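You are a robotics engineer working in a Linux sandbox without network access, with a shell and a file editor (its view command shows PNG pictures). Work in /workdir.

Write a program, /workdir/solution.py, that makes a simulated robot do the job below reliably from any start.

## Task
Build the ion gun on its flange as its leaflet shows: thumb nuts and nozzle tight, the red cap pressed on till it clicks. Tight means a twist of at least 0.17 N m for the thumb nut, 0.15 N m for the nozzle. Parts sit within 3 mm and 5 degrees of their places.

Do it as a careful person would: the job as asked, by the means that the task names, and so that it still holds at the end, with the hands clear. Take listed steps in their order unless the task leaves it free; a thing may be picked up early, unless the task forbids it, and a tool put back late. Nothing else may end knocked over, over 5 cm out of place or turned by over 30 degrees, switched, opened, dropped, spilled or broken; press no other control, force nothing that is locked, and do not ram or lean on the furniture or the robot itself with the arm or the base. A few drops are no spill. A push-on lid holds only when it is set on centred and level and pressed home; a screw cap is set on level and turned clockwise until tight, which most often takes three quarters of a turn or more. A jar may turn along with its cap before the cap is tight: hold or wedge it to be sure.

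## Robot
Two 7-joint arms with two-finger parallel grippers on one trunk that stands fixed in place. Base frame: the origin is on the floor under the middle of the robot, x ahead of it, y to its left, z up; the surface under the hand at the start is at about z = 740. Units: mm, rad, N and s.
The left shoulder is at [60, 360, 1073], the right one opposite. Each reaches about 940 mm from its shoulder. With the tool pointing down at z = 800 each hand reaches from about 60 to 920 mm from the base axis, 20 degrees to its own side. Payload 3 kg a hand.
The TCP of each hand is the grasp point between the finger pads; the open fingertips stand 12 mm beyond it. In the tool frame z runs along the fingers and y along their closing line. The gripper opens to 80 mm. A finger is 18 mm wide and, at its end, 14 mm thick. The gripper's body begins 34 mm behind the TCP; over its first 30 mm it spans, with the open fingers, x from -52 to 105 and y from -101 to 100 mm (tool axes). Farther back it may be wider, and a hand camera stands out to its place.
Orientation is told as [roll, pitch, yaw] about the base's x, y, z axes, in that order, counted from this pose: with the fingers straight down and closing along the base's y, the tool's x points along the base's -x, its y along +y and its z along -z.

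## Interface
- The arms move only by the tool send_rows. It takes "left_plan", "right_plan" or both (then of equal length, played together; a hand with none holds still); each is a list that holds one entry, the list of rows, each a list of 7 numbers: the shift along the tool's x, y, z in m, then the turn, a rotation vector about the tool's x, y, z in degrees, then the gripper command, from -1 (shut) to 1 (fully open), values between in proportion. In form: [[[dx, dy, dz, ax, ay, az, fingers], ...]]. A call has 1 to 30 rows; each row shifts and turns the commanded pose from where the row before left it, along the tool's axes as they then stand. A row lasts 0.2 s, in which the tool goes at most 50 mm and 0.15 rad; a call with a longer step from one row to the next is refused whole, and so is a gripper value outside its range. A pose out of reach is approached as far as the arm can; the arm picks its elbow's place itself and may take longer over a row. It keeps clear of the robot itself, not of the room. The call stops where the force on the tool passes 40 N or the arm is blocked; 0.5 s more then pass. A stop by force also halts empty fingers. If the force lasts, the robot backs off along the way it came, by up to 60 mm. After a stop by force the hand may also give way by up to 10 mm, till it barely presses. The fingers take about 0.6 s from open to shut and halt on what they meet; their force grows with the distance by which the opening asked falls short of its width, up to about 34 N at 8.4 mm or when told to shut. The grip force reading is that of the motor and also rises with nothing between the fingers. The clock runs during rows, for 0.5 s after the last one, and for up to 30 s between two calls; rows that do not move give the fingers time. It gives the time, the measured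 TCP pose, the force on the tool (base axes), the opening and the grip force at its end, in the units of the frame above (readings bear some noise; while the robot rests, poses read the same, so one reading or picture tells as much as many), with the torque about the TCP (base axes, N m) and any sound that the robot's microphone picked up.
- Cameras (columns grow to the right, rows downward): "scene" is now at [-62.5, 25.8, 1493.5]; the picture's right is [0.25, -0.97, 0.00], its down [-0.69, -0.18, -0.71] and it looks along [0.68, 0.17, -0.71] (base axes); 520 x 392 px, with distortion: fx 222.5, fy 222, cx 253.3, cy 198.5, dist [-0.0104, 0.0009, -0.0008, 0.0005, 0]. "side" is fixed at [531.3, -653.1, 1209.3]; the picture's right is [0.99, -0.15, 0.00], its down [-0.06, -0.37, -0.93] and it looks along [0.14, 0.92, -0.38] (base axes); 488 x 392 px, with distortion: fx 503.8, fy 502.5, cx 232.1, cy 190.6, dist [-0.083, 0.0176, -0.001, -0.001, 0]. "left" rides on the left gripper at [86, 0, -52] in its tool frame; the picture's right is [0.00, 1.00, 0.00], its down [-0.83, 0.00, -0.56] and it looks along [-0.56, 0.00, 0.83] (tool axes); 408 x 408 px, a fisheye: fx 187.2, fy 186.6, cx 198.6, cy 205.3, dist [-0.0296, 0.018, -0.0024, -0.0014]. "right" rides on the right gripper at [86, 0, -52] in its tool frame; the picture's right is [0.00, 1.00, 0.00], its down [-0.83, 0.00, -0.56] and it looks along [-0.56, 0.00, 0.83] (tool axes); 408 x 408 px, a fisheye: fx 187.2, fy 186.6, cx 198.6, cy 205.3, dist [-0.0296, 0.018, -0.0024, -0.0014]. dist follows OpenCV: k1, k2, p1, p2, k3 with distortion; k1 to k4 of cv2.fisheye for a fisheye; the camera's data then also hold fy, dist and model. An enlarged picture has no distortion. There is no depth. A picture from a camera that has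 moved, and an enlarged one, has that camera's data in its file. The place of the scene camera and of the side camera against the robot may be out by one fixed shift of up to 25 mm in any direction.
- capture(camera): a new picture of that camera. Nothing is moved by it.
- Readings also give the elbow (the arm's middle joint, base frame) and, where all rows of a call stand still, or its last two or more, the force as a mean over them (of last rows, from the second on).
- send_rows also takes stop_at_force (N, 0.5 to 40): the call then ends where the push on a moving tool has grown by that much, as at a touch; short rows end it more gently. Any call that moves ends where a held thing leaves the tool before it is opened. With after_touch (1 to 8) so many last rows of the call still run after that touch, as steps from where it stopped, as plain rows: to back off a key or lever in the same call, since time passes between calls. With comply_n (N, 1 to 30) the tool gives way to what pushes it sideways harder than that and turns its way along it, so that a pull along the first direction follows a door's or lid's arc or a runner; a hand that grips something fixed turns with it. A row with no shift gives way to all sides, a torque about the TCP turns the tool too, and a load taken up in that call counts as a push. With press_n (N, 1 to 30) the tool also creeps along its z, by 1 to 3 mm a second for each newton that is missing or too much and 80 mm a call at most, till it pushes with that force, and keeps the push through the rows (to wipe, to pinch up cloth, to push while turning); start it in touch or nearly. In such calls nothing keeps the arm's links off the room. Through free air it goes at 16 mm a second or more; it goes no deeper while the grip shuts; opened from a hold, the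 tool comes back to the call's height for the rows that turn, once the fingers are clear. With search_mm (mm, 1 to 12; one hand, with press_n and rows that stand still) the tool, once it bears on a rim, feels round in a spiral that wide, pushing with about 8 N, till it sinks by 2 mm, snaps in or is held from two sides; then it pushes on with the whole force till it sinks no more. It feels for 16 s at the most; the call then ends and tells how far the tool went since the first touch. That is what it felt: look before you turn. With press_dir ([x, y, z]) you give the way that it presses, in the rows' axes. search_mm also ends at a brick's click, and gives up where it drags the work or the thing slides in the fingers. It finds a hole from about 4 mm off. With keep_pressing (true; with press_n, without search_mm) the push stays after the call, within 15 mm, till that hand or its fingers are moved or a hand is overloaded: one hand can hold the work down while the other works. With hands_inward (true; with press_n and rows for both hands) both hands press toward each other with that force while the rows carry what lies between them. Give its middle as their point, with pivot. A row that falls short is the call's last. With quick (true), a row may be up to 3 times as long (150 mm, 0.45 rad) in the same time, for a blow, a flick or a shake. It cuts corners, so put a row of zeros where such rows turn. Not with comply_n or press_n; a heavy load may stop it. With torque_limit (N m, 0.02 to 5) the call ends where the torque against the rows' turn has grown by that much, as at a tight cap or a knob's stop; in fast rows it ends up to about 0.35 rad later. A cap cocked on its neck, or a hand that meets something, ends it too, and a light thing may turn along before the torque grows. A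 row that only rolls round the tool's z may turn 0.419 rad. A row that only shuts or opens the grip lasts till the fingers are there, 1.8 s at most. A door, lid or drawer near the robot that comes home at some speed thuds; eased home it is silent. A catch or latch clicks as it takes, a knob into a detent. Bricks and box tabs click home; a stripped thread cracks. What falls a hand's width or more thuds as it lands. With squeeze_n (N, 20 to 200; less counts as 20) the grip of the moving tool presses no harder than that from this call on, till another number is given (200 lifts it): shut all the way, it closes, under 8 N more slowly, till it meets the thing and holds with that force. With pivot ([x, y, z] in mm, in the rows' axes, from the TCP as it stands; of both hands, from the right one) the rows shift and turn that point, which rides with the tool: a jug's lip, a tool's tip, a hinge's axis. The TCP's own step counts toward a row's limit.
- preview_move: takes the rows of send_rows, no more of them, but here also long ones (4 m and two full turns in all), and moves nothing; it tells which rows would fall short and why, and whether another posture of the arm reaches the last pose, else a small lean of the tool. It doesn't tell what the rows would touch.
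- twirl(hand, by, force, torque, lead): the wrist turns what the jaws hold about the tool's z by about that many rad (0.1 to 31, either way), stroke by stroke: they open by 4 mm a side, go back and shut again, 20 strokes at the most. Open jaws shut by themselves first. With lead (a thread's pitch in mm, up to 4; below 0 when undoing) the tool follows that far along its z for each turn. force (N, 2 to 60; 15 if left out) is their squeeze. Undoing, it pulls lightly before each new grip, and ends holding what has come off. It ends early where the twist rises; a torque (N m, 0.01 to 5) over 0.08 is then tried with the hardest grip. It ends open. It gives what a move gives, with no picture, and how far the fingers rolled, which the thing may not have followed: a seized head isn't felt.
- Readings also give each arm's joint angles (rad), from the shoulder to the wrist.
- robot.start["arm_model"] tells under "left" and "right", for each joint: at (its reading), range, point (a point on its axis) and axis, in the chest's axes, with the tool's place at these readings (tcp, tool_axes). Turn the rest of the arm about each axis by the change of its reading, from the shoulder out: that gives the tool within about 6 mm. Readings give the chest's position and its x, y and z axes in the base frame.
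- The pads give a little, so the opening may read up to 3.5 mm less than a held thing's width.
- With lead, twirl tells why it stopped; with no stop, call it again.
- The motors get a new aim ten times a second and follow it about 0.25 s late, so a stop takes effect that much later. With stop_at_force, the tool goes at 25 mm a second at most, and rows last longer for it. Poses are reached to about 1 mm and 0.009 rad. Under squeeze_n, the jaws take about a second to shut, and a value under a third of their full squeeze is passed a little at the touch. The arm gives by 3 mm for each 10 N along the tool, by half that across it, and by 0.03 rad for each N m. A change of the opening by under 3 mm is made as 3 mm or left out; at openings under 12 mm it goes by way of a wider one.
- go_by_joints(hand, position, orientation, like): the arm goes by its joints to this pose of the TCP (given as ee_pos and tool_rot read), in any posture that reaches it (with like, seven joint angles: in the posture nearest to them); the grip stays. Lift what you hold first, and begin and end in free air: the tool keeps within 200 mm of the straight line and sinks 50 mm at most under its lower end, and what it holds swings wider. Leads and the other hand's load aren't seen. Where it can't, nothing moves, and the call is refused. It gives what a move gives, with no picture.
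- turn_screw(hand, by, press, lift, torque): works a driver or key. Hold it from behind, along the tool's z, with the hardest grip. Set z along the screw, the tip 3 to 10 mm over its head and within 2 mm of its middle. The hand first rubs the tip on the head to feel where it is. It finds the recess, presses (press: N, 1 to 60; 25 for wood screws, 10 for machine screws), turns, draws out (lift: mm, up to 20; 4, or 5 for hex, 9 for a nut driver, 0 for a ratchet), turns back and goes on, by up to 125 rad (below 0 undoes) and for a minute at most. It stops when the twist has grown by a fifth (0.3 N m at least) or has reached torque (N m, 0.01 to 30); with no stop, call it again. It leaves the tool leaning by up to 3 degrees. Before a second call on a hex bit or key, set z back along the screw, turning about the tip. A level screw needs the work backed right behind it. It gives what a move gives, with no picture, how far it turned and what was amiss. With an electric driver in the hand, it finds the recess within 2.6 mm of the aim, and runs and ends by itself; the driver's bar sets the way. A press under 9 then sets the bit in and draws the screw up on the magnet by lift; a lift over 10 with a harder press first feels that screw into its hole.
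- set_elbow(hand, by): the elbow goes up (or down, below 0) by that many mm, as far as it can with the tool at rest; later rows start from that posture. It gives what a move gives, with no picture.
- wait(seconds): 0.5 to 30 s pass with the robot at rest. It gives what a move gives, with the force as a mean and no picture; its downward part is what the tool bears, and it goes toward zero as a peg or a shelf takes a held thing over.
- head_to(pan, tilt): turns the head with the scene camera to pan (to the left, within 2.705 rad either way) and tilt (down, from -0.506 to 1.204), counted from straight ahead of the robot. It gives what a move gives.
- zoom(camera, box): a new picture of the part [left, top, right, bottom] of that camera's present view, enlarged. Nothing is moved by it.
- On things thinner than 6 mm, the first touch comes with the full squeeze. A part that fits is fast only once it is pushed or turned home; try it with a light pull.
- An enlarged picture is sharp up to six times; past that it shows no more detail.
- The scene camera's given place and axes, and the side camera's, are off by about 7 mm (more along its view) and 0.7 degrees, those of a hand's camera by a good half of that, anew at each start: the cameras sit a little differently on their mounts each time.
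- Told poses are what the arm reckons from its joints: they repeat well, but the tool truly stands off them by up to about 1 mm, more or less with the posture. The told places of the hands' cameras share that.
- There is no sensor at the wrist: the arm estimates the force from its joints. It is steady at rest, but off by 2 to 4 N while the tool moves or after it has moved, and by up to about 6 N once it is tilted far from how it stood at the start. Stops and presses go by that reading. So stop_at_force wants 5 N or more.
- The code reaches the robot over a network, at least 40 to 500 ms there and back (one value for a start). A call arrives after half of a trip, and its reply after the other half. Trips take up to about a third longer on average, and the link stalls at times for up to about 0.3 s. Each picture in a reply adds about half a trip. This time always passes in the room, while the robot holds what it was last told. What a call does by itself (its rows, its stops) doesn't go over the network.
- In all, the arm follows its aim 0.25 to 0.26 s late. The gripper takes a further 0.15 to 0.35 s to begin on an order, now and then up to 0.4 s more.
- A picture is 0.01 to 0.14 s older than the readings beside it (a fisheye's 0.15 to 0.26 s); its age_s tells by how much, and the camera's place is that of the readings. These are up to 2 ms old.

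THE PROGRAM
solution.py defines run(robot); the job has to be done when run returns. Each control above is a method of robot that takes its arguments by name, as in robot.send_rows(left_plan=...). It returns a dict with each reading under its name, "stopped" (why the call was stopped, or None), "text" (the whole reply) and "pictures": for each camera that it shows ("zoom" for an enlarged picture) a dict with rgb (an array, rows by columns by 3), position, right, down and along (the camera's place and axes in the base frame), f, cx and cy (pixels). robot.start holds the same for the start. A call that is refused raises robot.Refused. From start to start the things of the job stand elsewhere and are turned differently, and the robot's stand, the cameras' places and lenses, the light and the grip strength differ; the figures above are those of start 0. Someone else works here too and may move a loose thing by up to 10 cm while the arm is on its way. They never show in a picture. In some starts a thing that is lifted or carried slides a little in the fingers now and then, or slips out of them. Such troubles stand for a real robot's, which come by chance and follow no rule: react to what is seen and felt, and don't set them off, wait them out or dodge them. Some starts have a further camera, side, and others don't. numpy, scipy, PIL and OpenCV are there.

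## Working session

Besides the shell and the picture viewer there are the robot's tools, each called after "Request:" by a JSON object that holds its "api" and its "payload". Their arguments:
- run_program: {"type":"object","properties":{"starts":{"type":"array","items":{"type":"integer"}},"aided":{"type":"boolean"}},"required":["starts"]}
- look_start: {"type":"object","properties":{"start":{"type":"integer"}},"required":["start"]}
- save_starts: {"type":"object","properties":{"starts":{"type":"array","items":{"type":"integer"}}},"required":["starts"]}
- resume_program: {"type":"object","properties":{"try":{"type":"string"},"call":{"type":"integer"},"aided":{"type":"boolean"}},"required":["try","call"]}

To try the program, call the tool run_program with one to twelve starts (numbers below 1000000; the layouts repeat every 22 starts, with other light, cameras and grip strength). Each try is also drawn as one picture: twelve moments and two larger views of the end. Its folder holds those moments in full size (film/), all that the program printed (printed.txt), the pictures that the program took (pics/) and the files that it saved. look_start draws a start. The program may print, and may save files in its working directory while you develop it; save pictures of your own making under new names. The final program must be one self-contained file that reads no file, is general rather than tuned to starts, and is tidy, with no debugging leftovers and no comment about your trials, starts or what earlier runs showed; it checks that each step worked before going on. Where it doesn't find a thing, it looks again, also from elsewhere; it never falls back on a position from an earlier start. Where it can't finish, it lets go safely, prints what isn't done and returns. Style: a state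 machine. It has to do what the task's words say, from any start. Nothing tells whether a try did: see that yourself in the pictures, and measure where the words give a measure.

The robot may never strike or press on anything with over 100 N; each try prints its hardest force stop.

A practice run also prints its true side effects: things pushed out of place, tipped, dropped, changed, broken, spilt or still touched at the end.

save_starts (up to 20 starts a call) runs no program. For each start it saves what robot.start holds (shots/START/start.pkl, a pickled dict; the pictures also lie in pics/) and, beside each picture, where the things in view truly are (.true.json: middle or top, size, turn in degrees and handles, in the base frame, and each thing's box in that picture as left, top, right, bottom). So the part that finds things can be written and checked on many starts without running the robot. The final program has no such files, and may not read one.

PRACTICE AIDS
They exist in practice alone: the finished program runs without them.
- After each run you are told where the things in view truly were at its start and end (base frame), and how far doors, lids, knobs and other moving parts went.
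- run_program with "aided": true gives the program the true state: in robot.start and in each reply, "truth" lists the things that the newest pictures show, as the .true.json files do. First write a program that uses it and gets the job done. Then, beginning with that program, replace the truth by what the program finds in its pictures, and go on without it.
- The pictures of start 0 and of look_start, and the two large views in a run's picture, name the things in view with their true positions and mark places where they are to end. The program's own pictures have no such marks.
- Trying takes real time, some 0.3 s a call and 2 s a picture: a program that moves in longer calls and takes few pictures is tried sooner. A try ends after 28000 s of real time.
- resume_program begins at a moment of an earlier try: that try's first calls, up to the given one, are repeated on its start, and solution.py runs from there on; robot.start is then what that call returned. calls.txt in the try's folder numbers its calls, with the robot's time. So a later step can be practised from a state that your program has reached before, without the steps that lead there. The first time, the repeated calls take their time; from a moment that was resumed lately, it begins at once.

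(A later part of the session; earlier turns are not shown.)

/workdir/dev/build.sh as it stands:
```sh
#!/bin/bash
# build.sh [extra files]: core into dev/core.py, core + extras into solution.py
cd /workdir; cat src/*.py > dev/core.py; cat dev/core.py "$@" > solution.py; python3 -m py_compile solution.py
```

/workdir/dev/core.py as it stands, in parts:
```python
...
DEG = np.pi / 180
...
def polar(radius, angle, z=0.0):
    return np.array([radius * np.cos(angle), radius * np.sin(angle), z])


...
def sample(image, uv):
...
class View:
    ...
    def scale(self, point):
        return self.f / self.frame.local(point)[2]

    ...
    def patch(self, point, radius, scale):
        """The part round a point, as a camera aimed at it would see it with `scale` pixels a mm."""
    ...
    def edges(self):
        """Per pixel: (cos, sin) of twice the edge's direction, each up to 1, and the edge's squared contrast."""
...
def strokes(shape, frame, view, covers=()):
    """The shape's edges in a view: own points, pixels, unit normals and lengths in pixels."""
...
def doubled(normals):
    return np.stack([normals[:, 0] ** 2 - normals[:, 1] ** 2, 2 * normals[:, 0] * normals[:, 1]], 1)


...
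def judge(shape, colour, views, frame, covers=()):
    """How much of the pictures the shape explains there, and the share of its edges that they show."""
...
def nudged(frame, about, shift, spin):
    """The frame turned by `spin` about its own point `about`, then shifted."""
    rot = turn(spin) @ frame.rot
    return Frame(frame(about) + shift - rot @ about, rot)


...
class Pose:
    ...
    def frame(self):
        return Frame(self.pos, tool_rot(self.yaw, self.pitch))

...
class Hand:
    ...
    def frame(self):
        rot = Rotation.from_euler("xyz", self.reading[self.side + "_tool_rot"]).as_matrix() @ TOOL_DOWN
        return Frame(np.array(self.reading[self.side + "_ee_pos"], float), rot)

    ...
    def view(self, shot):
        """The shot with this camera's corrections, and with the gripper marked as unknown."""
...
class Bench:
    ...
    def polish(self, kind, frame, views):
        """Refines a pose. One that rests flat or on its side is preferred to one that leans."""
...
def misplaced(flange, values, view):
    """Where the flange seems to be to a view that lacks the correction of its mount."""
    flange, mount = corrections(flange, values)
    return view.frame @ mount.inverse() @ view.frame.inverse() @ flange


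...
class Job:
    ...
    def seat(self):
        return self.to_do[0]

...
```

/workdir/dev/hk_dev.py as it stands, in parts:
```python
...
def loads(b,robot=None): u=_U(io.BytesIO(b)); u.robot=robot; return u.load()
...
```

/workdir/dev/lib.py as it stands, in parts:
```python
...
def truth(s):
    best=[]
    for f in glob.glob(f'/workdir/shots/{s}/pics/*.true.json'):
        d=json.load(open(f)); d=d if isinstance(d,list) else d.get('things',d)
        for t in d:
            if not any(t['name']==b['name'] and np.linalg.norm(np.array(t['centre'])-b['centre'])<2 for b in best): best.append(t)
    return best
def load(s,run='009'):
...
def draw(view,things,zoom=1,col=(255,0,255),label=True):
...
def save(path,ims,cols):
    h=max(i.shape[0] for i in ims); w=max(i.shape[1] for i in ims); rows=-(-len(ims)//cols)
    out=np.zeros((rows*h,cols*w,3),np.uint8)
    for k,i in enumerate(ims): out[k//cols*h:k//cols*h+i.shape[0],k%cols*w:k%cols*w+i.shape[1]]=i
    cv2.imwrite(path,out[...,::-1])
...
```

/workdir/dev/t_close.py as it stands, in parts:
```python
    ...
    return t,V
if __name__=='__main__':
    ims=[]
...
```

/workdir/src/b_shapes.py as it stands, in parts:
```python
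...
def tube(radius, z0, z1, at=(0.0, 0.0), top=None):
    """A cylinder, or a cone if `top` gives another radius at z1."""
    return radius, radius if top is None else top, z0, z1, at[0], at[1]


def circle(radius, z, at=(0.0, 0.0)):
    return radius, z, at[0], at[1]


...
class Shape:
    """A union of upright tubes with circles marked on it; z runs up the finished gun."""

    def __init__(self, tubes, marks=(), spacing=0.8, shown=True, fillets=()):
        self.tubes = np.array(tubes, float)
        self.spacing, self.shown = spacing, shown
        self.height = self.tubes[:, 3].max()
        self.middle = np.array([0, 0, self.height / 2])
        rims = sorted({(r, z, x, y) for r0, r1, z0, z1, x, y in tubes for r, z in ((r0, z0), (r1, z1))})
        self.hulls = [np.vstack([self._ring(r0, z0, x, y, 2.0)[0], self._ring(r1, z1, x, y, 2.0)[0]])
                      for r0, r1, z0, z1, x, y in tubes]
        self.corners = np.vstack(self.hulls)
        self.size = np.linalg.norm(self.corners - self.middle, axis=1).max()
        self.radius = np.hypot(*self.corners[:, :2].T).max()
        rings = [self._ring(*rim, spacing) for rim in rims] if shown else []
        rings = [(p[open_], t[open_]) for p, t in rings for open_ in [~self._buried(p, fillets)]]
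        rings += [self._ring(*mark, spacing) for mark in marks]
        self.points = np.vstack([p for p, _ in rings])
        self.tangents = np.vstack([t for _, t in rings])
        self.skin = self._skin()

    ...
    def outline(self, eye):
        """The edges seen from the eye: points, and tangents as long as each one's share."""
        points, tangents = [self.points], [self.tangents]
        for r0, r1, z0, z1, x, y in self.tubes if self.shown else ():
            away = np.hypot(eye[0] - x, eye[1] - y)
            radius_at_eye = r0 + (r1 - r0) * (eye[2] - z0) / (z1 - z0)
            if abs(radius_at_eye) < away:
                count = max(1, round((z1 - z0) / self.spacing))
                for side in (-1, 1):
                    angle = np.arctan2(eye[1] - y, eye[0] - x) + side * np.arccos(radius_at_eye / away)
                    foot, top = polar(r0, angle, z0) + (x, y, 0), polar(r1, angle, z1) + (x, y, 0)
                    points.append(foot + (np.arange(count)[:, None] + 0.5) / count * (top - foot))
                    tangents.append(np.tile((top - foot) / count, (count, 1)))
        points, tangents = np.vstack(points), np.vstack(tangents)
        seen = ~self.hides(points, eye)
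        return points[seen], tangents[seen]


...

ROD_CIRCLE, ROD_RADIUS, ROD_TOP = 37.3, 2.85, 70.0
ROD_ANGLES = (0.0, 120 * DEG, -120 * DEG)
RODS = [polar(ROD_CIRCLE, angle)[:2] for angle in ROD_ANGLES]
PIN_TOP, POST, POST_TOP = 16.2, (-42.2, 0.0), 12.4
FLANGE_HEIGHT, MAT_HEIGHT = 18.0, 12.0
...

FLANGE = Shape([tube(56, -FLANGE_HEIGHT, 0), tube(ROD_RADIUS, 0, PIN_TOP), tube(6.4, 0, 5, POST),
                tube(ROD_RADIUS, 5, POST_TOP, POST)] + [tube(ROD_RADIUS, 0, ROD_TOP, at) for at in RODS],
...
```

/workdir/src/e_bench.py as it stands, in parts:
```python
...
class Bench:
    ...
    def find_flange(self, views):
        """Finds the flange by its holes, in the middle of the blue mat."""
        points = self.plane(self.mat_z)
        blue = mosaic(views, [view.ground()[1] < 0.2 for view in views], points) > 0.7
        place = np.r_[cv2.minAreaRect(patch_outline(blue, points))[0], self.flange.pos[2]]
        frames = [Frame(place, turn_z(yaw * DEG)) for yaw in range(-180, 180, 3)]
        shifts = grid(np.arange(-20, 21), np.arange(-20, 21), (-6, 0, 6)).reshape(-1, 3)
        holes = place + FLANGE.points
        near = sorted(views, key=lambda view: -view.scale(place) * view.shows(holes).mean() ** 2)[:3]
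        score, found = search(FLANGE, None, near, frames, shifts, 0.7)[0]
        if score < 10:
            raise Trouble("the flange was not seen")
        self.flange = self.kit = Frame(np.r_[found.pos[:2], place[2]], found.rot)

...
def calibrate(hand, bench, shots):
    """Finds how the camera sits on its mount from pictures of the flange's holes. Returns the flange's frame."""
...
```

Request:
{"api": "run_program", "payload": {"starts": [0]}}

```text
start 0: the program ran to its end; ended at 372 s after 273 calls; force stops 0; side effects: gun anode is still touched; picture: runs/012_start0/film.png
truly, at the start (base frame, mm): ring magnet middle [565.0, 434.0, 757.0], turned -24.0 degrees; cathode middle [641.0, 311.0, 757.0], turned 114.0 degrees; long spacer middle [652.0, 85.0, 764.0], turned 168.0 degrees; long spacer middle [561.0, 364.0, 764.0], turned 175.0 degrees; long spacer middle [778.0, 68.0, 764.0], turned 18.0 degrees; anode plate middle [660.0, 426.0, 759.0], turned 10.0 degrees; medium spacer middle [686.0, 351.0, 760.0], turned -69.0 degrees; medium spacer middle [604.0, 306.0, 760.0], turned 40.0 degrees; medium spacer middle [808.0, 74.0, 760.0], turned 153.0 degrees; extractor plate middle [767.0, 478.0, 758.0], turned -90.0 degrees; short spacer middle [661.0, -33.0, 758.0], turned 157.0 degrees; short spacer middle [583.0, 51.0, 758.0], turned -89.0 degrees; short spacer middle [868.0, -6.0, 746.0], turned 57.0 degrees; front plate middle [762.0, 358.0, 758.0], turned -90.0 degrees; aperture insert middle [577.0, 487.0, 759.0], turned -175.0 degrees; thumb nut middle [660.0, -85.0, 750.0], turned -66.0 degrees
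truly, at the end (base frame, mm): ring magnet middle [694.0, 232.0, 775.0], turned -8.0 degrees; cathode middle [694.0, 232.0, 785.0], turned 85.0 degrees; long spacer middle [674.0, 264.0, 782.0], turned -179.0 degrees; long spacer middle [732.0, 233.0, 782.0], turned 176.0 degrees; long spacer middle [675.0, 199.0, 782.0], turned 15.0 degrees; anode plate middle [690.0, 240.0, 847.0], turned 30.0 degrees; medium spacer middle [686.0, 351.0, 760.0], turned -69.0 degrees; medium spacer middle [604.0, 306.0, 760.0], turned 40.0 degrees; medium spacer middle [808.0, 74.0, 760.0], turned 153.0 degrees; extractor plate middle [767.0, 478.0, 758.0], turned -90.0 degrees; short spacer middle [661.0, -33.0, 758.0], turned 157.0 degrees; short spacer middle [583.0, 51.0, 758.0], turned -89.0 degrees; short spacer middle [868.0, -6.0, 746.0], turned 57.0 degrees; front plate middle [762.0, 358.0, 758.0], turned -90.0 degrees; aperture insert middle [577.0, 487.0, 759.0], turned -175.0 degrees; thumb nut middle [660.0, -85.0, 750.0], turned -66.0 degrees
63.6] tilt 0 sc 105 m 0.94
[170 t231 l] decide cpu 51 
    plan left long spacer take y-135 p-0 gap 22.3 put [730. 233. 809.] y-135 p0 FIT held [ 0.  0. 26.]
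[171 t231 l] take cpu 52 
    confirm [-0.02  0.41  0.  ]
[178 t243 l] aim cpu 52 
    flange True [ 0.18 -0.07  0.  ] 0.03
    held [-0.34 -0.03 -0.1 ] [ 0.   -0.15  0.  ] w 12.3
[183 t248 l] insert cpu 52 
[189 t260 l] verify cpu 52 
    rise -2.183046489691264
Fitted: long spacer
[190 t260 l] inspect cpu 52 
    saw long spacer [651.6  85.5 763.3] tilt 0 sc 107 m 0.97
[199 t270 l] decide cpu 53 
    plan left long spacer take y-60 p-0 gap 22.3 put [675. 265. 809.] y-60 p0 FIT held [-0. -0. 26.]
[200 t270 l] take cpu 54 
    confirm [-0.    0.23  0.  ]
[207 t282 l] aim cpu 54 
    flange True [-0.08 -0.08  0.  ] 0.01
    held [-0.35  0.15 -0.32] [ 0.   -1.11  0.  ] w 12.3
[212 t286 l] insert cpu 54 
[218 t298 l] verify cpu 54 
    rise -1.7124420432521672
Fitted: long spacer
[219 t298 l] inspect cpu 54 
    saw medium spacer [807.6  74.1 759.8] tilt 0 sc 99 m 0.91
    saw long spacer [777.8  68.  763.8] tilt 0 sc 106 m 0.96
[228 t308 l] decide cpu 56 
    plan left long spacer take y15 p-0 gap 22.3 put [675. 200. 809.] y15 p0 FIT held [-0. -0. 26.]
[229 t308 l] take cpu 56 
    confirm [-0.48 -0.27  0.  ]
[236 t322 l] aim cpu 56 
    flange True [ 0.17 -0.57  0.  ] -0.08
    held [0.41 0.28 1.43] [-0.   -0.09  0.  ] w 12.3
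[241 t326 l] insert cpu 56 
[247 t338 l] verify cpu 56 
    rise -1.357222992776428
Fitted: long spacer
[248 t338 l] inspect cpu 56 
    saw anode plate [661.5 416.1 758.8] tilt 0 sc 667 m 0.89
[257 t349 l] decide cpu 58 
    plan left anode plate take y-20 p-0 gap 42.0 put [693. 232. 811.] y0 p0 FIT held [ 0. -0. 17.]
[258 t349 l] take cpu 58 
    confirm [-0.79  0.38  0.  ]
[265 t362 l] aim cpu 58 
    flange True [0.02 0.11 0.  ] 0.13
    held [ 1.62  0.01 -1.02] [0.   0.13 0.14] w 32.4
[270 t367 l] insert cpu 58 
    STOP stopped in row 4 (left hand): the force on the tool changed by as much as was asked; the commanded pose now li F [-0.6 -0.4  1.5] w 32.4
Setback: the anode plate did not go on
[273 t372 l] recover cpu 58 foot 69.7 F [-0.6 -0.4  1.5]
Not done: anode plate
Not done: medium spacer
Not done: medium spacer
Not done: medium spacer
Not done: extractor plate
Not done: short spacer
Not done: short spacer
Not done: short spacer
Not done: front plate
Not done: thumb nut
Not done: thumb nut
Not done: thumb nut
Not done: aperture insert
Not done: nozzle
Not done: red cap
```

```bash
cd /workdir && head -75 runs/012_start0/printed.txt | cut -c1-170; ls runs/012_start0 | head -70 | tr '\n' ' '
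```

```text
[0 t0 l] survey cpu 0 
    cal right 8 [-3.26 -1.94 -1.76] [-0.25  0.21  0.2 ] [693.29 231.89 771.23] 0.23
    cal left 8 [-1.66 -2.15 -0.5 ] [-0.22  0.4   0.1 ] [693.2  232.7  770.19] 0.2
    saw extractor plate [757.3 478.  757.6] tilt 0 sc 576 m 0.79
    saw front plate [752.7 357.4 758.1] tilt 0 sc 595 m 0.86
    saw anode plate [661.5 416.7 758.2] tilt 0 sc 677 m 0.93
    saw nozzle [564.9 116.8 764.8] tilt 90 sc 131 m 0.62
    saw thumb nut [696.3  17.2 761.7] tilt 0 sc 137 m 0.91
    saw thumb nut [660.7 -86.4 749.9] tilt 0 sc 137 m 0.88
    saw thumb nut [822.2  21.7 761.5] tilt 0 sc 120 m 0.83
    saw long spacer [560.8 364.1 763.2] tilt 0 sc 98 m 0.95
    saw cathode [640.9 311.4 756.7] tilt 0 sc 98 m 0.87
    saw long spacer [778.2  67.4 763.6] tilt 0 sc 95 m 0.88
    saw medium spacer [604.  306.3 759.2] tilt 0 sc 94 m 0.95
    saw long spacer [651.6  85.4 763.3] tilt 0 sc 87 m 0.94
    saw medium spacer [685.5 351.5 759.6] tilt 0 sc 95 m 0.95
    saw ring magnet [564.1 434.4 756.7] tilt 0 sc 80 m 0.74
    saw medium spacer [807.8  73.6 759.5] tilt 0 sc 87 m 0.83
    saw red cap [567.3 179.  759.1] tilt 0 sc 84 m 0.96
    saw short spacer [583.   51.  757.8] tilt 0 sc 80 m 0.93
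    saw short spacer [867.6  -5.9 746. ] tilt 0 sc 78 m 0.86
    saw short spacer [661.5 -33.1 758.2] tilt 0 sc 61 m 0.88
    saw aperture insert [577.5 487.4 759.3] tilt 0 sc 57 m 0.89
[103 t103 l] inspect cpu 41 
    saw ring magnet [564.4 433.9 757. ] tilt 0 sc 88 m 0.78
[112 t145 l] decide cpu 44 
    plan left ring magnet take y-75 p-8 gap 38.0 put [693. 233. 794.] y-60 p-8 FIT held [ 1.83  0.   16.04]
[113 t145 l] take cpu 45 
    confirm [-0.02  0.63  0.  ]
[120 t162 l] aim cpu 45 
    flange True [-0.09  0.13  0.  ] 0.00
    held [0.63 0.22 0.15] [-0.    0.37 -0.03] w 28.5
[125 t166 l] insert cpu 45 
[131 t179 l] verify cpu 45 
    rise 1.1313209610776767
Fitted: ring magnet
[132 t179 l] inspect cpu 45 
    saw cathode [640.9 311.5 757.1] tilt 0 sc 97 m 0.89
[141 t188 l] decide cpu 47 
    plan left cathode take y-30 p-10 gap 26.5 put [693. 233. 797.] y-60 p-10 FIT held [ 2.33 -0.   16.22]
[142 t188 l] take cpu 50 
    confirm [-0.68 -0.01  0.  ]
[149 t205 l] aim cpu 50 
    flange True [-0.11  0.06  0.  ] -0.00
    held [ 0.68  0.01 -1.38] [-0.01  0.71 -0.04] w 16.8
[154 t209 l] insert cpu 50 
    STOP stopped in row 5 (left hand): the force on the tool changed by as much as was asked; the commanded pose now li F [0.  1.1 0.6] w 16.8
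[160 t221 l] verify cpu 50 
    rise 0.5736452543202386
Fitted: cathode
[161 t221 l] inspect cpu 50 
    saw long spacer [561.  363.9 763.6] tilt 0 sc 105 m 0.94
[170 t231 l] decide cpu 51 
    plan left long spacer take y-135 p-0 gap 22.3 put [730. 233. 809.] y-135 p0 FIT held [ 0.  0. 26.]
[171 t231 l] take cpu 52 
    confirm [-0.02  0.41  0.  ]
[178 t243 l] aim cpu 52 
    flange True [ 0.18 -0.07  0.  ] 0.03
    held [-0.34 -0.03 -0.1 ] [ 0.   -0.15  0.  ] w 12.3
[183 t248 l] insert cpu 52 
[189 t260 l] verify cpu 52 
    rise -2.183046489691264
Fitted: long spacer
[190 t260 l] inspect cpu 52 
    saw long spacer [651.6  85.5 763.3] tilt 0 sc 107 m 0.97
[199 t270 l] decide cpu 53 
    plan left long spacer take y-60 p-0 gap 22.3 put [675. 265. 809.] y-60 p0 FIT held [-0. -0. 26.]
[200 t270 l] take cpu 54 
    confirm [-0.    0.23  0.  ]
[207 t282 l] aim cpu 54 
    flange True [-0.08 -0.08  0.  ] 0.01
    held [-0.35  0.15 -0.32] [ 0.   -1.11  0.  ] w 12.3
[212 t286 l] insert cpu 54 
[218 t298 l] verify cpu 54 
    rise -1.7124420432521672
calls.txt ck_103_inspect.pkl ck_112_decide.pkl ck_113_take.pkl ck_120_aim.pkl ck_125_insert.pkl ck_131_verify.pkl ck_132_inspect.pkl ck_141_decide.pkl ck_142_take.pkl ck_149_aim.pkl ck_154_insert.pkl ck_160_verify.pkl ck_161_inspect.pkl ck_170_decide.pkl ck_171_take.pkl ck_178_aim.pkl ck_183_insert.pkl ck_189_verify.pkl ck_190_inspect.pkl ck_199_decide.pkl ck_200_take.pkl ck_207_aim.pkl ck_212_insert.pkl ck_218_verify.pkl ck_219_inspect.pkl ck_228_decide.pkl ck_229_take.pkl ck_236_aim.pkl ck_241_insert.pkl ck_247_verify.pkl ck_248_inspect.pkl ck_257_decide.pkl ck_258_take.pkl ck_265_aim.pkl ck_270_insert.pkl ck_273_recover.pkl film film.png log.pkl pics printed.txt solution.py 
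```

```bash
cd /workdir/dev && cat > ck.py <<'EOF'
from lib import *
exec(open('/workdir/dev/hk_dev.py').read())
class Fake:
    start=None; Refused=Exception; n=0
def ck(run,n):
    f=glob.glob(f'/workdir/runs/{run}/ck_{n}_*.pkl')[0]; return loads(open(f,'rb').read(),Fake())[2]
def cks(run,name): return sorted(int(f.split('ck_')[1].split('_')[0]) for f in glob.glob(f'/workdir/runs/{run}/ck_*_{name}.pkl'))
def pics(run): return pickle.load(open(f'/workdir/runs/{run}/log.pkl','rb'))
EOF
cat > t_held.py <<'EOF'
from ck import *
run=sys.argv[1]; L=pics(run); ims=[]
for n in cks(run,'insert'):
    j=ck(run,n); j0=ck(run,max(k for k in cks(run,'aim') if k<n)); h=j.hand
    pic=[p for k,t,c,p in L if k<=n][-1]; v=h.view((pic,h.width)); kind=j.seat.kind
    im=draw(v,[(kind.shape,h.frame@j0.plan.held)],1.5,(0,255,0)); v2=copy(v); 
    _,uv,_,_=strokes(kind.shape,h.frame@j.plan.held,v)
    for u,w in ((uv+.5)*1.5-.5).round().astype(int):
        if 0<=u<612 and 0<=w<612: im[w,u]=(255,0,255)
    ims.append(im)
save('/tmp/m.png',ims[int(sys.argv[2]):int(sys.argv[3])],3)
EOF
OMP_NUM_THREADS=1 python3 t_held.py 012_start0 0 6
```

```text
(no output)
```

View /tmp/m.png

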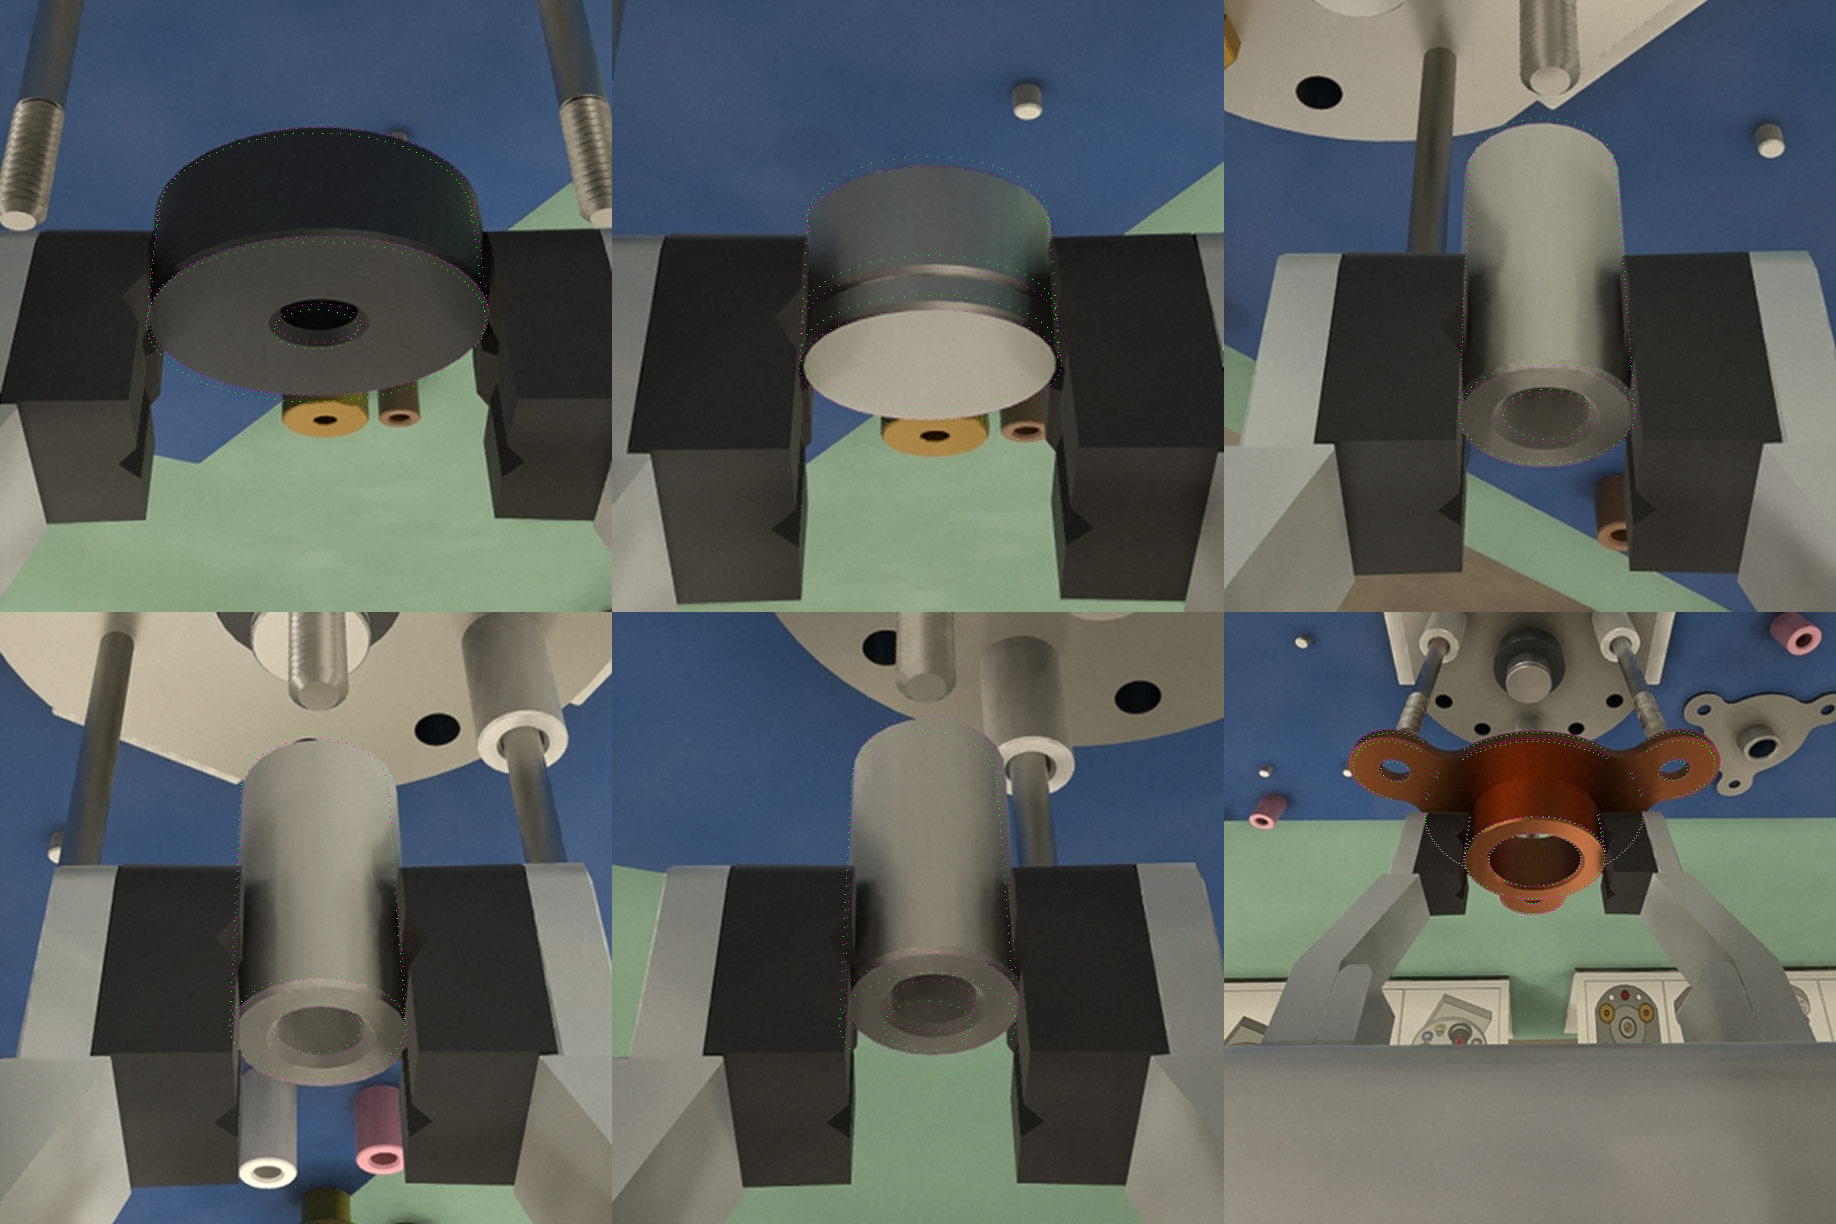

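```bash
cd /workdir/dev && cat > t_dims.py <<'EOF'
from ck import *
run='012_start0'; L=pics(run); j=ck(run,103); h=j.hands[0]; b=j.bench
C=[p for k,t,c,p in L if t=='survey' and c=='left'][-8:]; V=[h.view((p,80)) for p in C]
def fitdims(make,x0,views,frame,lee,reaches=(1.2,.8,.5,.4),covers=()):
    x=np.array(x0,float); lee=np.array(lee,float)
    for reach in reaches:
        rows=[];rhs=[];W=[]
        sh,fr=make(x)
        for v in views:
            pts,uv,nr,ln=strokes(sh,fr,v,covers); sc=v.scale(fr(sh.middle)); span=max(reach*sc,1.5)
            st=np.arange(-np.ceil(2*span)-1,np.ceil(2*span)+2)/2
            e=sample(v.edges(),uv[:,None]+st[:,None]*nr[:,None]); fa=np.maximum((e[...,:2]*doubled(nr)[:,None]).sum(2),0); c=np.sqrt(e[...,2])
            pk=(c[:,1:-1]>=c[:,:-2])&(c[:,1:-1]>c[:,2:]); m=pk*(fa**2*c**.5*np.exp(-(st/span)**2))[:,1:-1]; r=np.arange(len(uv)); be=m.argmax(1)+1
            a0,a1,a2=(c[r,be+k] for k in(-1,0,1)); miss=(st[be]+.25*(a2-a0)/np.maximum(2*a1-a0-a2,1e-6))/sc
            w=(m.max(1)>0)*fa[r,be]**2*ln/sc*sample(v.known,uv)/(1+(miss/(.5*span/sc))**2)
            J=[]
            for d in np.diag(lee):
                s2,f2=make(x+.03*d); _,u2,_,_=strokes(s2,f2,v,covers); dd,i=cKDTree(u2).query(uv)
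                J.append(np.where(dd<.25*sc,((u2[i]-uv)*nr).sum(1),0)/sc/.03)
            rows.append(np.array(J).T); rhs.append(np.where(w>0,miss,0)); W.append(w)
        J=np.vstack(rows); r=np.concatenate(rhs); w=np.concatenate(W)/.3**2
        A=J.T@(J*w[:,None])+np.eye(len(x)); x=x+lee*np.linalg.solve(A,J.T@(w*r)-(x-x0)/lee)
    return x,lee*np.sqrt(np.diag(np.linalg.inv(A))),np.sqrt((w*r*r).sum()/w.sum())
if __name__=='__main__':
    def rods(x):
        R,top,r,rt,ch=x[:5]
        t=[]
        for a in ROD_ANGLES: at=polar(R,a+x[5])[:2]+x[6:8]; t+=[tube(r,20,top-ch,at),tube(r,top-ch,top,at,top=rt)]
        return Shape(t),b.flange
    print('rods',*fitdims(rods,[37.6,70,2.85,1.9,1.2,0,0,0],V,None,[1,1,.3,.4,.5,.01,1,1]))
    def holes(x):
        return Shape([tube(56,-18,0)],[circle(x[1],x[2],polar(x[0],a*DEG)) for a in (30,-30,60,-60,150,-150)],shown=False),b.flange
    print('holes',*fitdims(holes,[45.8,4,0],V,None,[1,.5,.01]))
    x=fitdims(rods,[37.6,70,2.85,1.9,1.2,0,0,0],V,None,[1,1,.3,.4,.5,.01,1,1])[0]
    ims=[]
    for v in V[:4]:
        for at in RODS:
            p=v.patch(b.flange(np.r_[at,66]),12,12); ims.append(draw(p,[rods(x)]))
    save('/tmp/m.png',ims,6)
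EOF
OMP_NUM_THREADS=1 python3 t_dims.py
```

```text
rods [37.79 70.81  2.86  2.    1.22  0.    0.05 -0.09] [0.01 0.06 0.01 0.02 0.09 0.   0.02 0.01] 0.19675321739314391
holes [45.98  3.94  0.  ] [0.01 0.01 0.01] 0.1746341083670288
```

```bash
cd /workdir/dev && python3 - <<'EOF'
s=open('t_dims.py').read()
s=s[:s.index("if __name__")].replace("        sh,fr=make(x)\n        for v in views:\n","        sh,fr0=make(x); alts=[make(x+.03*d) for d in np.diag(lee)]\n        for v in views:\n            fr=fr0(v) if not isinstance(fr0,Frame) else fr0\n")
s=s.replace("for d in np.diag(lee):\n                s2,f2=make(x+.03*d); _,u2","for s2,f2 in alts:\n                f2=f2(v) if not isinstance(f2,Frame) else f2; _,u2")
s=s.replace("dd<.25*sc","dd<.4*sc")
s=s[:s.index("run='012")]+s[s.index("def fitdims"):]
open('dims.py','w').write(s)
EOF
cat > t_dims.py <<'EOF'
from dims import *
out=[]
for s in (1,2,6,8,10,17):
    D,H,b,views=load(s)
    for side,h in H.items():
        V=[h.view(p) for p in D['C'][side]]
        if len(V)<6: continue
        def make(x):
            Rh,rh,R,top=x[:4]; t=[]
            for a in ROD_ANGLES: at=polar(R,a)[:2]; t+=[tube(2.86,20,top-1.2,at),tube(2.86,top-1.2,top,at,top=2.0)]
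            return Shape(t,[circle(rh,0,polar(Rh,a*DEG)) for a in (30,-30,60,-60,150,-150)]), lambda v:misplaced(b.flange,x[4:],v)
        x,sd,rms=fitdims(make,[45.9,4,37.8,70.7]+[0]*10,V,None,[1,.5,1,1,3,3,3,.02,3,3,3,.005,.005,.005],(1.5,1.2,.8,.5,.4))
        print(s,side,len(V),x[:4],'z',round(b.flange.pos[2]+x[6],2),'dm',x[8:11],round(rms,2),flush=True); out.append(x[:4])
print(np.mean(out,0),np.std(out,0))
EOF
OMP_NUM_THREADS=1 timeout 500 python3 t_dims.py
```

```text
1 left 8 [46.29  3.86 38.04 71.43] z 768.83 dm [ 0.19 -0.71 -0.51] 0.15
2 left 8 [46.15  3.9  37.95 70.95] z 770.52 dm [ 0.22 -0.17 -0.3 ] 0.15
2 right 8 [46.1   4.   37.92 70.89] z 770.61 dm [-0.43 -0.24 -0.27] 0.13
6 left 8 [46.23  3.83 38.   71.13] z 770.36 dm [ 0.04 -0.49 -0.44] 0.16
6 right 8 [46.19  3.98 37.98 71.16] z 769.29 dm [-0.14 -0.27 -0.34] 0.14
8 left 8 [46.21  3.82 37.99 71.14] z 769.49 dm [ 0.07 -0.26 -0.37] 0.14
8 right 7 [46.28  3.89 38.03 71.47] z 768.94 dm [-0.17 -0.92 -0.38] 0.17
10 left 8 [46.21  3.69 38.01 71.16] z 769.54 dm [-0.2  -0.34 -0.27] 0.17
10 right 8 [46.21  3.84 38.02 71.06] z 770.69 dm [-0.37 -0.4  -0.41] 0.14
17 left 8 [46.25  4.02 37.98 71.45] z 769.23 dm [ 0.27 -0.56 -0.41] 0.13
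17 right 7 [46.24  4.01 38.03 71.18] z 768.96 dm [-0.19 -0.61 -0.23] 0.16
[46.21  3.89 38.   71.18] [0.05 0.1  0.03 0.19]
```

```bash
cd /workdir && python3 - <<'EOF'
def sub(path,a,b,n=1):
    s=open(path).read(); assert a in s,(path,a); s=s.replace(a,b) if n==0 else s.replace(a,b,n); open(path,'w').write(s)
B='src/b_shapes.py'
sub(B,'''    """A union of upright tubes with circles marked on it; z runs up the finished gun."""

    def __init__(self, tubes, marks=(), spacing=0.8, shown=True, fillets=()):
        self.tubes = np.array(tubes, float)
        self.spacing, self.shown = spacing, shown
''','''    """A union of upright tubes with circles marked on it; z runs up the finished gun.

    The edges of `plain` tubes are not looked for, nor those that lie inside one of the `fillets`.
    """

    def __init__(self, tubes, marks=(), spacing=0.8, plain=(), fillets=()):
        self.drawn, self.spacing = list(tubes), spacing
        rims = sorted({(r, z, x, y) for r0, r1, z0, z1, x, y in tubes for r, z in ((r0, z0), (r1, z1))})
        self.tubes = tubes = np.array([*tubes, *plain], float)
''')
sub(B,'''        rims = sorted({(r, z, x, y) for r0, r1, z0, z1, x, y in tubes for r, z in ((r0, z0), (r1, z1))})
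        self.hulls''','''        self.hulls''')
sub(B,"for rim in rims] if shown else []","for rim in rims]")
sub(B,"in self.tubes if self.shown else ():","in self.drawn:")
sub(B,"37.3, 2.85, 70.0","38.0, 2.86, 71.1")
s=open(B).read(); a=s.index('FLANGE = Shape('); b=s.index('GUN = ')
s=s[:a]+'''HOLES = [polar(46.2, angle * DEG) for angle in (30, -30, 60, -60, 150, -150)]
FLANGE = Shape([tube(ROD_RADIUS, 56, ROD_TOP - 1.2, at) for at in RODS],
               [circle(3.9, 0, at) for at in HOLES] + [circle(2, ROD_TOP, at) for at in RODS],
               plain=[tube(56, -FLANGE_HEIGHT, 0), tube(ROD_RADIUS, 0, PIN_TOP), tube(6.4, 0, 5, POST),
                      tube(ROD_RADIUS, 5, POST_TOP, POST)] + [tube(ROD_RADIUS, 0, 56, at) for at in RODS],
               fillets=[tube(4, 0, ROD_TOP, at) for at in RODS])

'''+s[b:]
open(B,'w').write(s)
sub('src/e_bench.py','holes = place + FLANGE.points','holes = place + np.array(HOLES)')
EOF
dev/build.sh; cd dev; cat > t_dims.py <<'EOF'
from dims import *
run='012_start0'; L=pics(run); j=ck(run,103); h=j.hands[0]; b=j.bench
C=[p for k,t,c,p in L if t=='survey' and c=='left'][-8:]
b.flange=calibrate(h,b,[(p,80) for p in C]); print(b.flange.pos,b.flange.heading/DEG,h.mount.pos,Rotation.from_matrix(h.mount.rot).as_rotvec(degrees=True))
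V=[h.view((p,80)) for p in C]; print([round(judge(FLANGE,None,[v],b.flange)[1],2) for v in V])
def pin(x): return Shape([tube(x[0],3,x[1]-x[2]),tube(x[0],x[1]-x[2],x[1],top=x[3])],fillets=[tube(5,0,4)]),b.flange
print('pin',*fitdims(pin,[2.85,16.2,1,2],V,None,[.3,1,.3,.3],covers=[(FLANGE,b.flange)][:0]))
def post(x): return Shape([tube(x[0],6,x[1]-x[2],x[4:6]),tube(x[0],x[1]-x[2],x[1],x[4:6],top=x[3])],fillets=[tube(5,0,7,x[4:6])]),b.flange
xp=fitdims(post,[2.85,12.4,1,2,-42.2,0],V,None,[.3,1,.3,.3,1,1]); print('post',*xp)
ims=[draw(v.patch(b.flange(np.r_[POST,7]),14,10),[post(xp[0])]) for v in V[:6]]+[draw(v.patch(b.flange([0,0,9]),14,10),[pin([2.85,16.2,1,2])]) for v in V[:6]]
ins=[(k,p) for k,t,c,p in L if t=='inspect']
def views_at(n): return [h.view((p,80)) for k,p in ins if n<k<=n+10][:3]
def posed(t,x): return nudged(t.frame,np.zeros(3),x[:3],x[3:6])
P=[1,1,1,.02,.02,.02]
t=ck(run,257).thing; W=views_at(248)
def pl(x):
    R,ear,disc,th,boss,bore,H,hole=x[6:]; rods=[polar(R,a)[:2] for a in ROD_ANGLES]
    return Shape([tube(disc,0,th),tube(boss,th,H)]+[tube(ear,0,th,at) for at in rods],[circle(bore,H)]+[circle(hole,th,at) for at in rods],1.2,fillets=[tube(11,0,th,at*28/38) for at in rods]),posed(t,x)
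x=fitdims(pl,[0]*6+[38,9.5,28,3,16.5,10.8,14,3.3],W,None,P+[1,.5,1,.5,.5,.5,1,.5],(1.5,1.2,.8,.5,.4)); print('anode',*x,posed(t,x[0]).pos)
ims+=[draw(v.patch(t.middle,50,2.8),[pl(x[0])]) for v in W]
for n,m,name in((103,112,'mag'),(132,141,'cat'),(161,170,'long'),(190,199,'long'),(219,228,'long')):
    t=ck(run,m).thing; W=views_at(n); r,H=t.kind.shape.radius,t.kind.shape.height
    def cy(x): return Shape([tube(x[6],0,x[7])],[circle(x[8],x[7])] if name!='cat' else [circle(x[6],x[8]+4)]),posed(t,x)
    x=fitdims(cy,[0]*6+[r,H,3.4],W,None,P+[.5,1,.5]); print(name,*x,posed(t,x[0]).pos)
save('/tmp/m.png',ims,6)
EOF
OMP_NUM_THREADS=1 timeout 500 python3 t_dims.py
```

```text
[693.16 232.64 769.83] 0.21002319376030207 [-1.68 -2.14 -0.96] [-0.21  0.4   0.12]
[np.float64(0.9), np.float64(0.81), np.float64(0.82), np.float64(0.88), np.float64(0.87), np.float64(0.83), np.float64(0.87), np.float64(0.92)]
pin [ 3.01 16.31  1.07  1.72] [0.04 0.17 0.22 0.04] 0.1392890167643648
post [  2.67  12.76   0.59   2.59 -42.38  -0.18] [0.04 0.12 0.09 0.04 0.04 0.04] 0.24357604364138746
anode [-0.07  0.38  1.9   0.    0.    0.   38.04 10.53 29.09  0.53 16.67 11.03 11.35  3.36] [0.01 0.01 0.03 0.   0.   0.   0.02 0.01 0.01 0.01 0.02 0.02 0.05 0.02] 0.1789859314643372 [661.47 416.49 753.7 ]
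mag [ 0.14  0.12 -0.1   0.01  0.01 -0.   14.88  9.43  4.2 ] [0.04 0.05 0.12 0.   0.   0.02 0.02 0.14 0.05] 0.166681757839629 [564.53 434.06 751.95]
cat [-0.04  0.18  0.08  0.   -0.01  0.    8.86  9.89  3.28] [0.07 0.07 0.16 0.01 0.01 0.02 0.02 0.18 0.2 ] 0.1533864024650383 [640.89 311.69 752.2 ]
long [-0.17  0.18  0.66  0.    0.   -0.    6.97 23.29  3.32] [0.05 0.06 0.14 0.   0.   0.02 0.02 0.15 0.04] 0.09056324521277205 [560.86 364.03 752.22]
long [ 0.07  0.08  0.57 -0.    0.   -0.    6.99 23.32  3.33] [0.05 0.06 0.14 0.   0.   0.02 0.02 0.15 0.04] 0.09942529394169616 [651.68  85.6  751.87]
long [ 0.12  0.06  0.3   0.    0.   -0.    7.   23.19  3.34] [0.08 0.05 0.16 0.   0.   0.02 0.02 0.18 0.04] 0.10572376971424155 [777.88  68.05 752.08]
```

View /tmp/m.png

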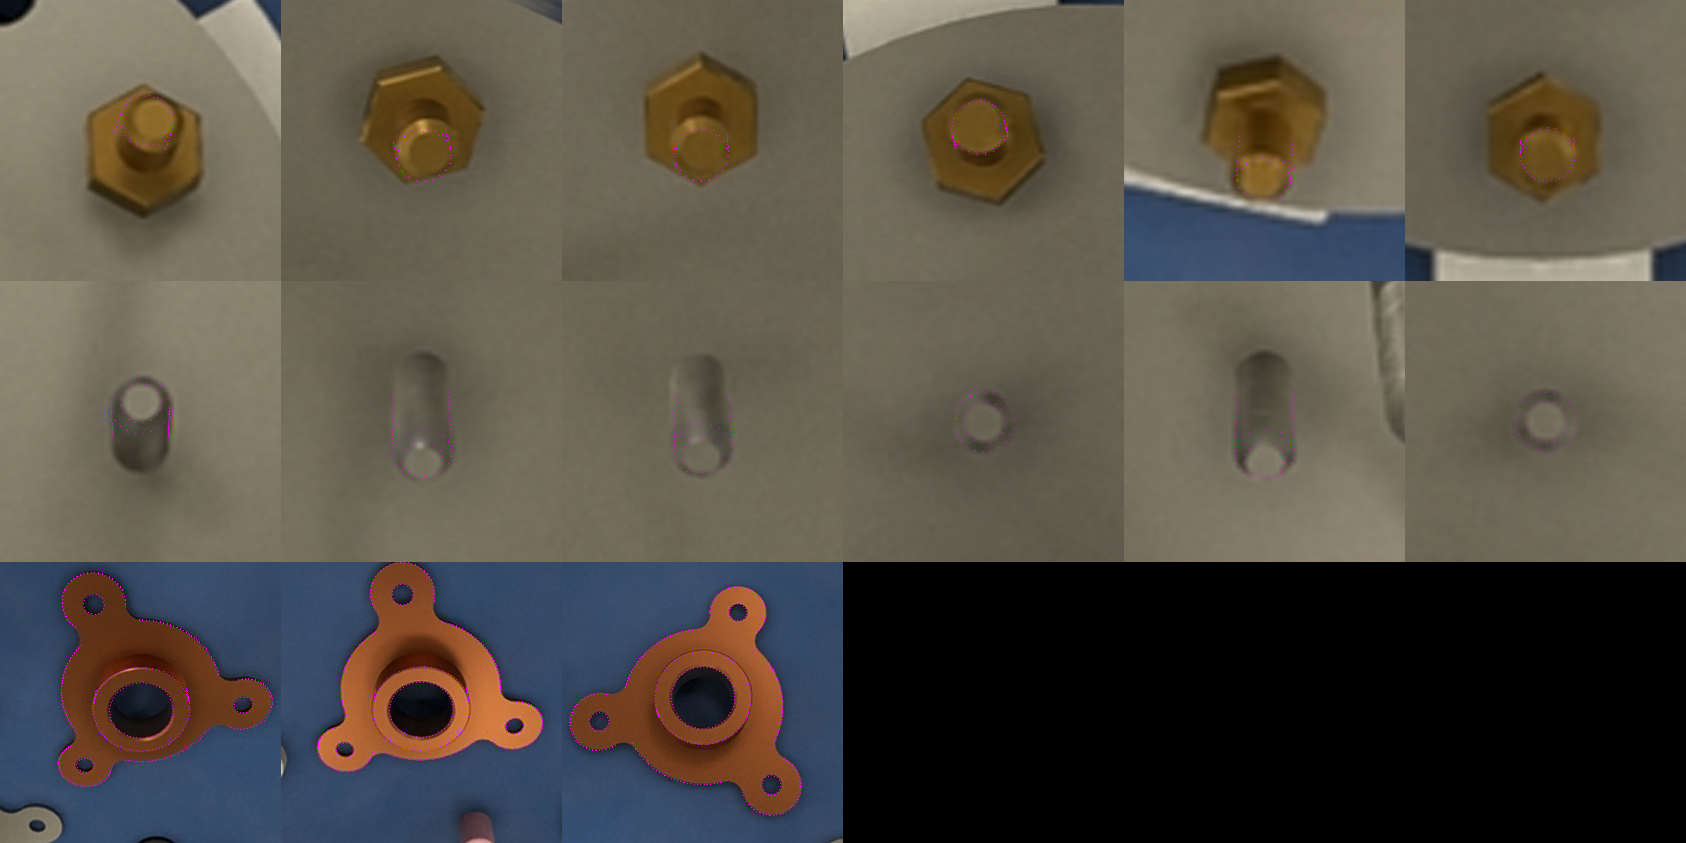

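```bash
cd /workdir/dev && python3 -c "
from lib import *
seen={}
for s in range(20):
    for t in truth(s):
        if t['tilt']<1 : seen.setdefault(t['name'],[]).append(t['size'])
for k,v in seen.items(): print(k,np.min(v,0),np.max(v,0))
print(truth(0)[0])"
```

```text
ring magnet [29. 29. 10.] [29. 29. 10.]
cathode [18. 18. 10.] [18. 18. 10.]
long spacer [13. 13. 24.] [13. 13. 24.]
anode plate [85. 79. 14.] [85. 79. 14.]
medium spacer [13. 13. 16.] [13. 13. 16.]
extractor plate [85. 79. 12.] [85. 79. 12.]
short spacer [13. 13. 13.] [13. 13. 13.]
front plate [85. 79. 12.] [85. 79. 12.]
aperture insert [17. 17. 15.] [17. 17. 15.]
thumb nut [24. 24. 20.] [24. 24. 20.]
{'name': 'ring magnet', 'centre': [565.0, 434.0, 757.0], 'size': [29.0, 29.0, 10.0], 'yaw': -24.0, 'tilt': 0, 'foot_top_z': [752.0, 762.0], 'box': [172, 184, 186, 193]}
```

```bash
cd /workdir/dev && cat > t_d2.py <<'EOF'
from dims import *
run='012_start0'; L=pics(run); j=ck(run,103); h=j.hands[0]; b=j.bench
C=[p for k,t,c,p in L if t=='survey' and c=='left'][-8:]
b.flange=calibrate(h,b,[(p,80) for p in C])
ins=[(k,p) for k,t,c,p in L if t=='inspect']
def views_at(n): return [h.view((p,80)) for k,p in ins if n<k<=n+10][:3]
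ims=[]
for n,m in((161,170),(103,112),(248,257)):
    t=ck(run,m).thing; W=views_at(n); t=b.polish(t.kind,t.frame,W); print(t.frame.pos,t.match,[round(v.scale(t.middle),1) for v in W])
    c=t.middle if not t.kind.plate else t.frame(np.r_[RODS[0]*.85,2])
    ims+=[draw(v.patch(c,18,12),[t],label=False) for v in W]
    if n==161:
        v=W[0].patch(t.middle,12,4); print(v.rgb[48,:,1].round()[12:34], v.rgb[48,:,1].round()[64:86])
save('/tmp/m.png',ims,3)
EOF
OMP_NUM_THREADS=1 timeout 500 python3 t_d2.py
```

```text
[560.92 364.   751.56] 0.9404838963591202 [np.float64(2.8), np.float64(2.9), np.float64(3.6)]
[ 47.  40.  38.  39.  41.  42.  35.  58.  99. 130. 130. 122. 124. 124. 124. 125. 125. 125. 125. 126. 125. 123.] [124. 126. 128. 128. 128. 129. 130. 128. 126. 125. 128. 115.  91.  72.  67.  71.  71.  71.  71.  72.  71.  71.]
[564.54 434.   751.55] 0.69955780850146 [np.float64(2.7), np.float64(2.8), np.float64(3.6)]
[661.41 416.45 751.54] 0.8945118123593786 [np.float64(2.0), np.float64(2.1), np.float64(2.2)]
```

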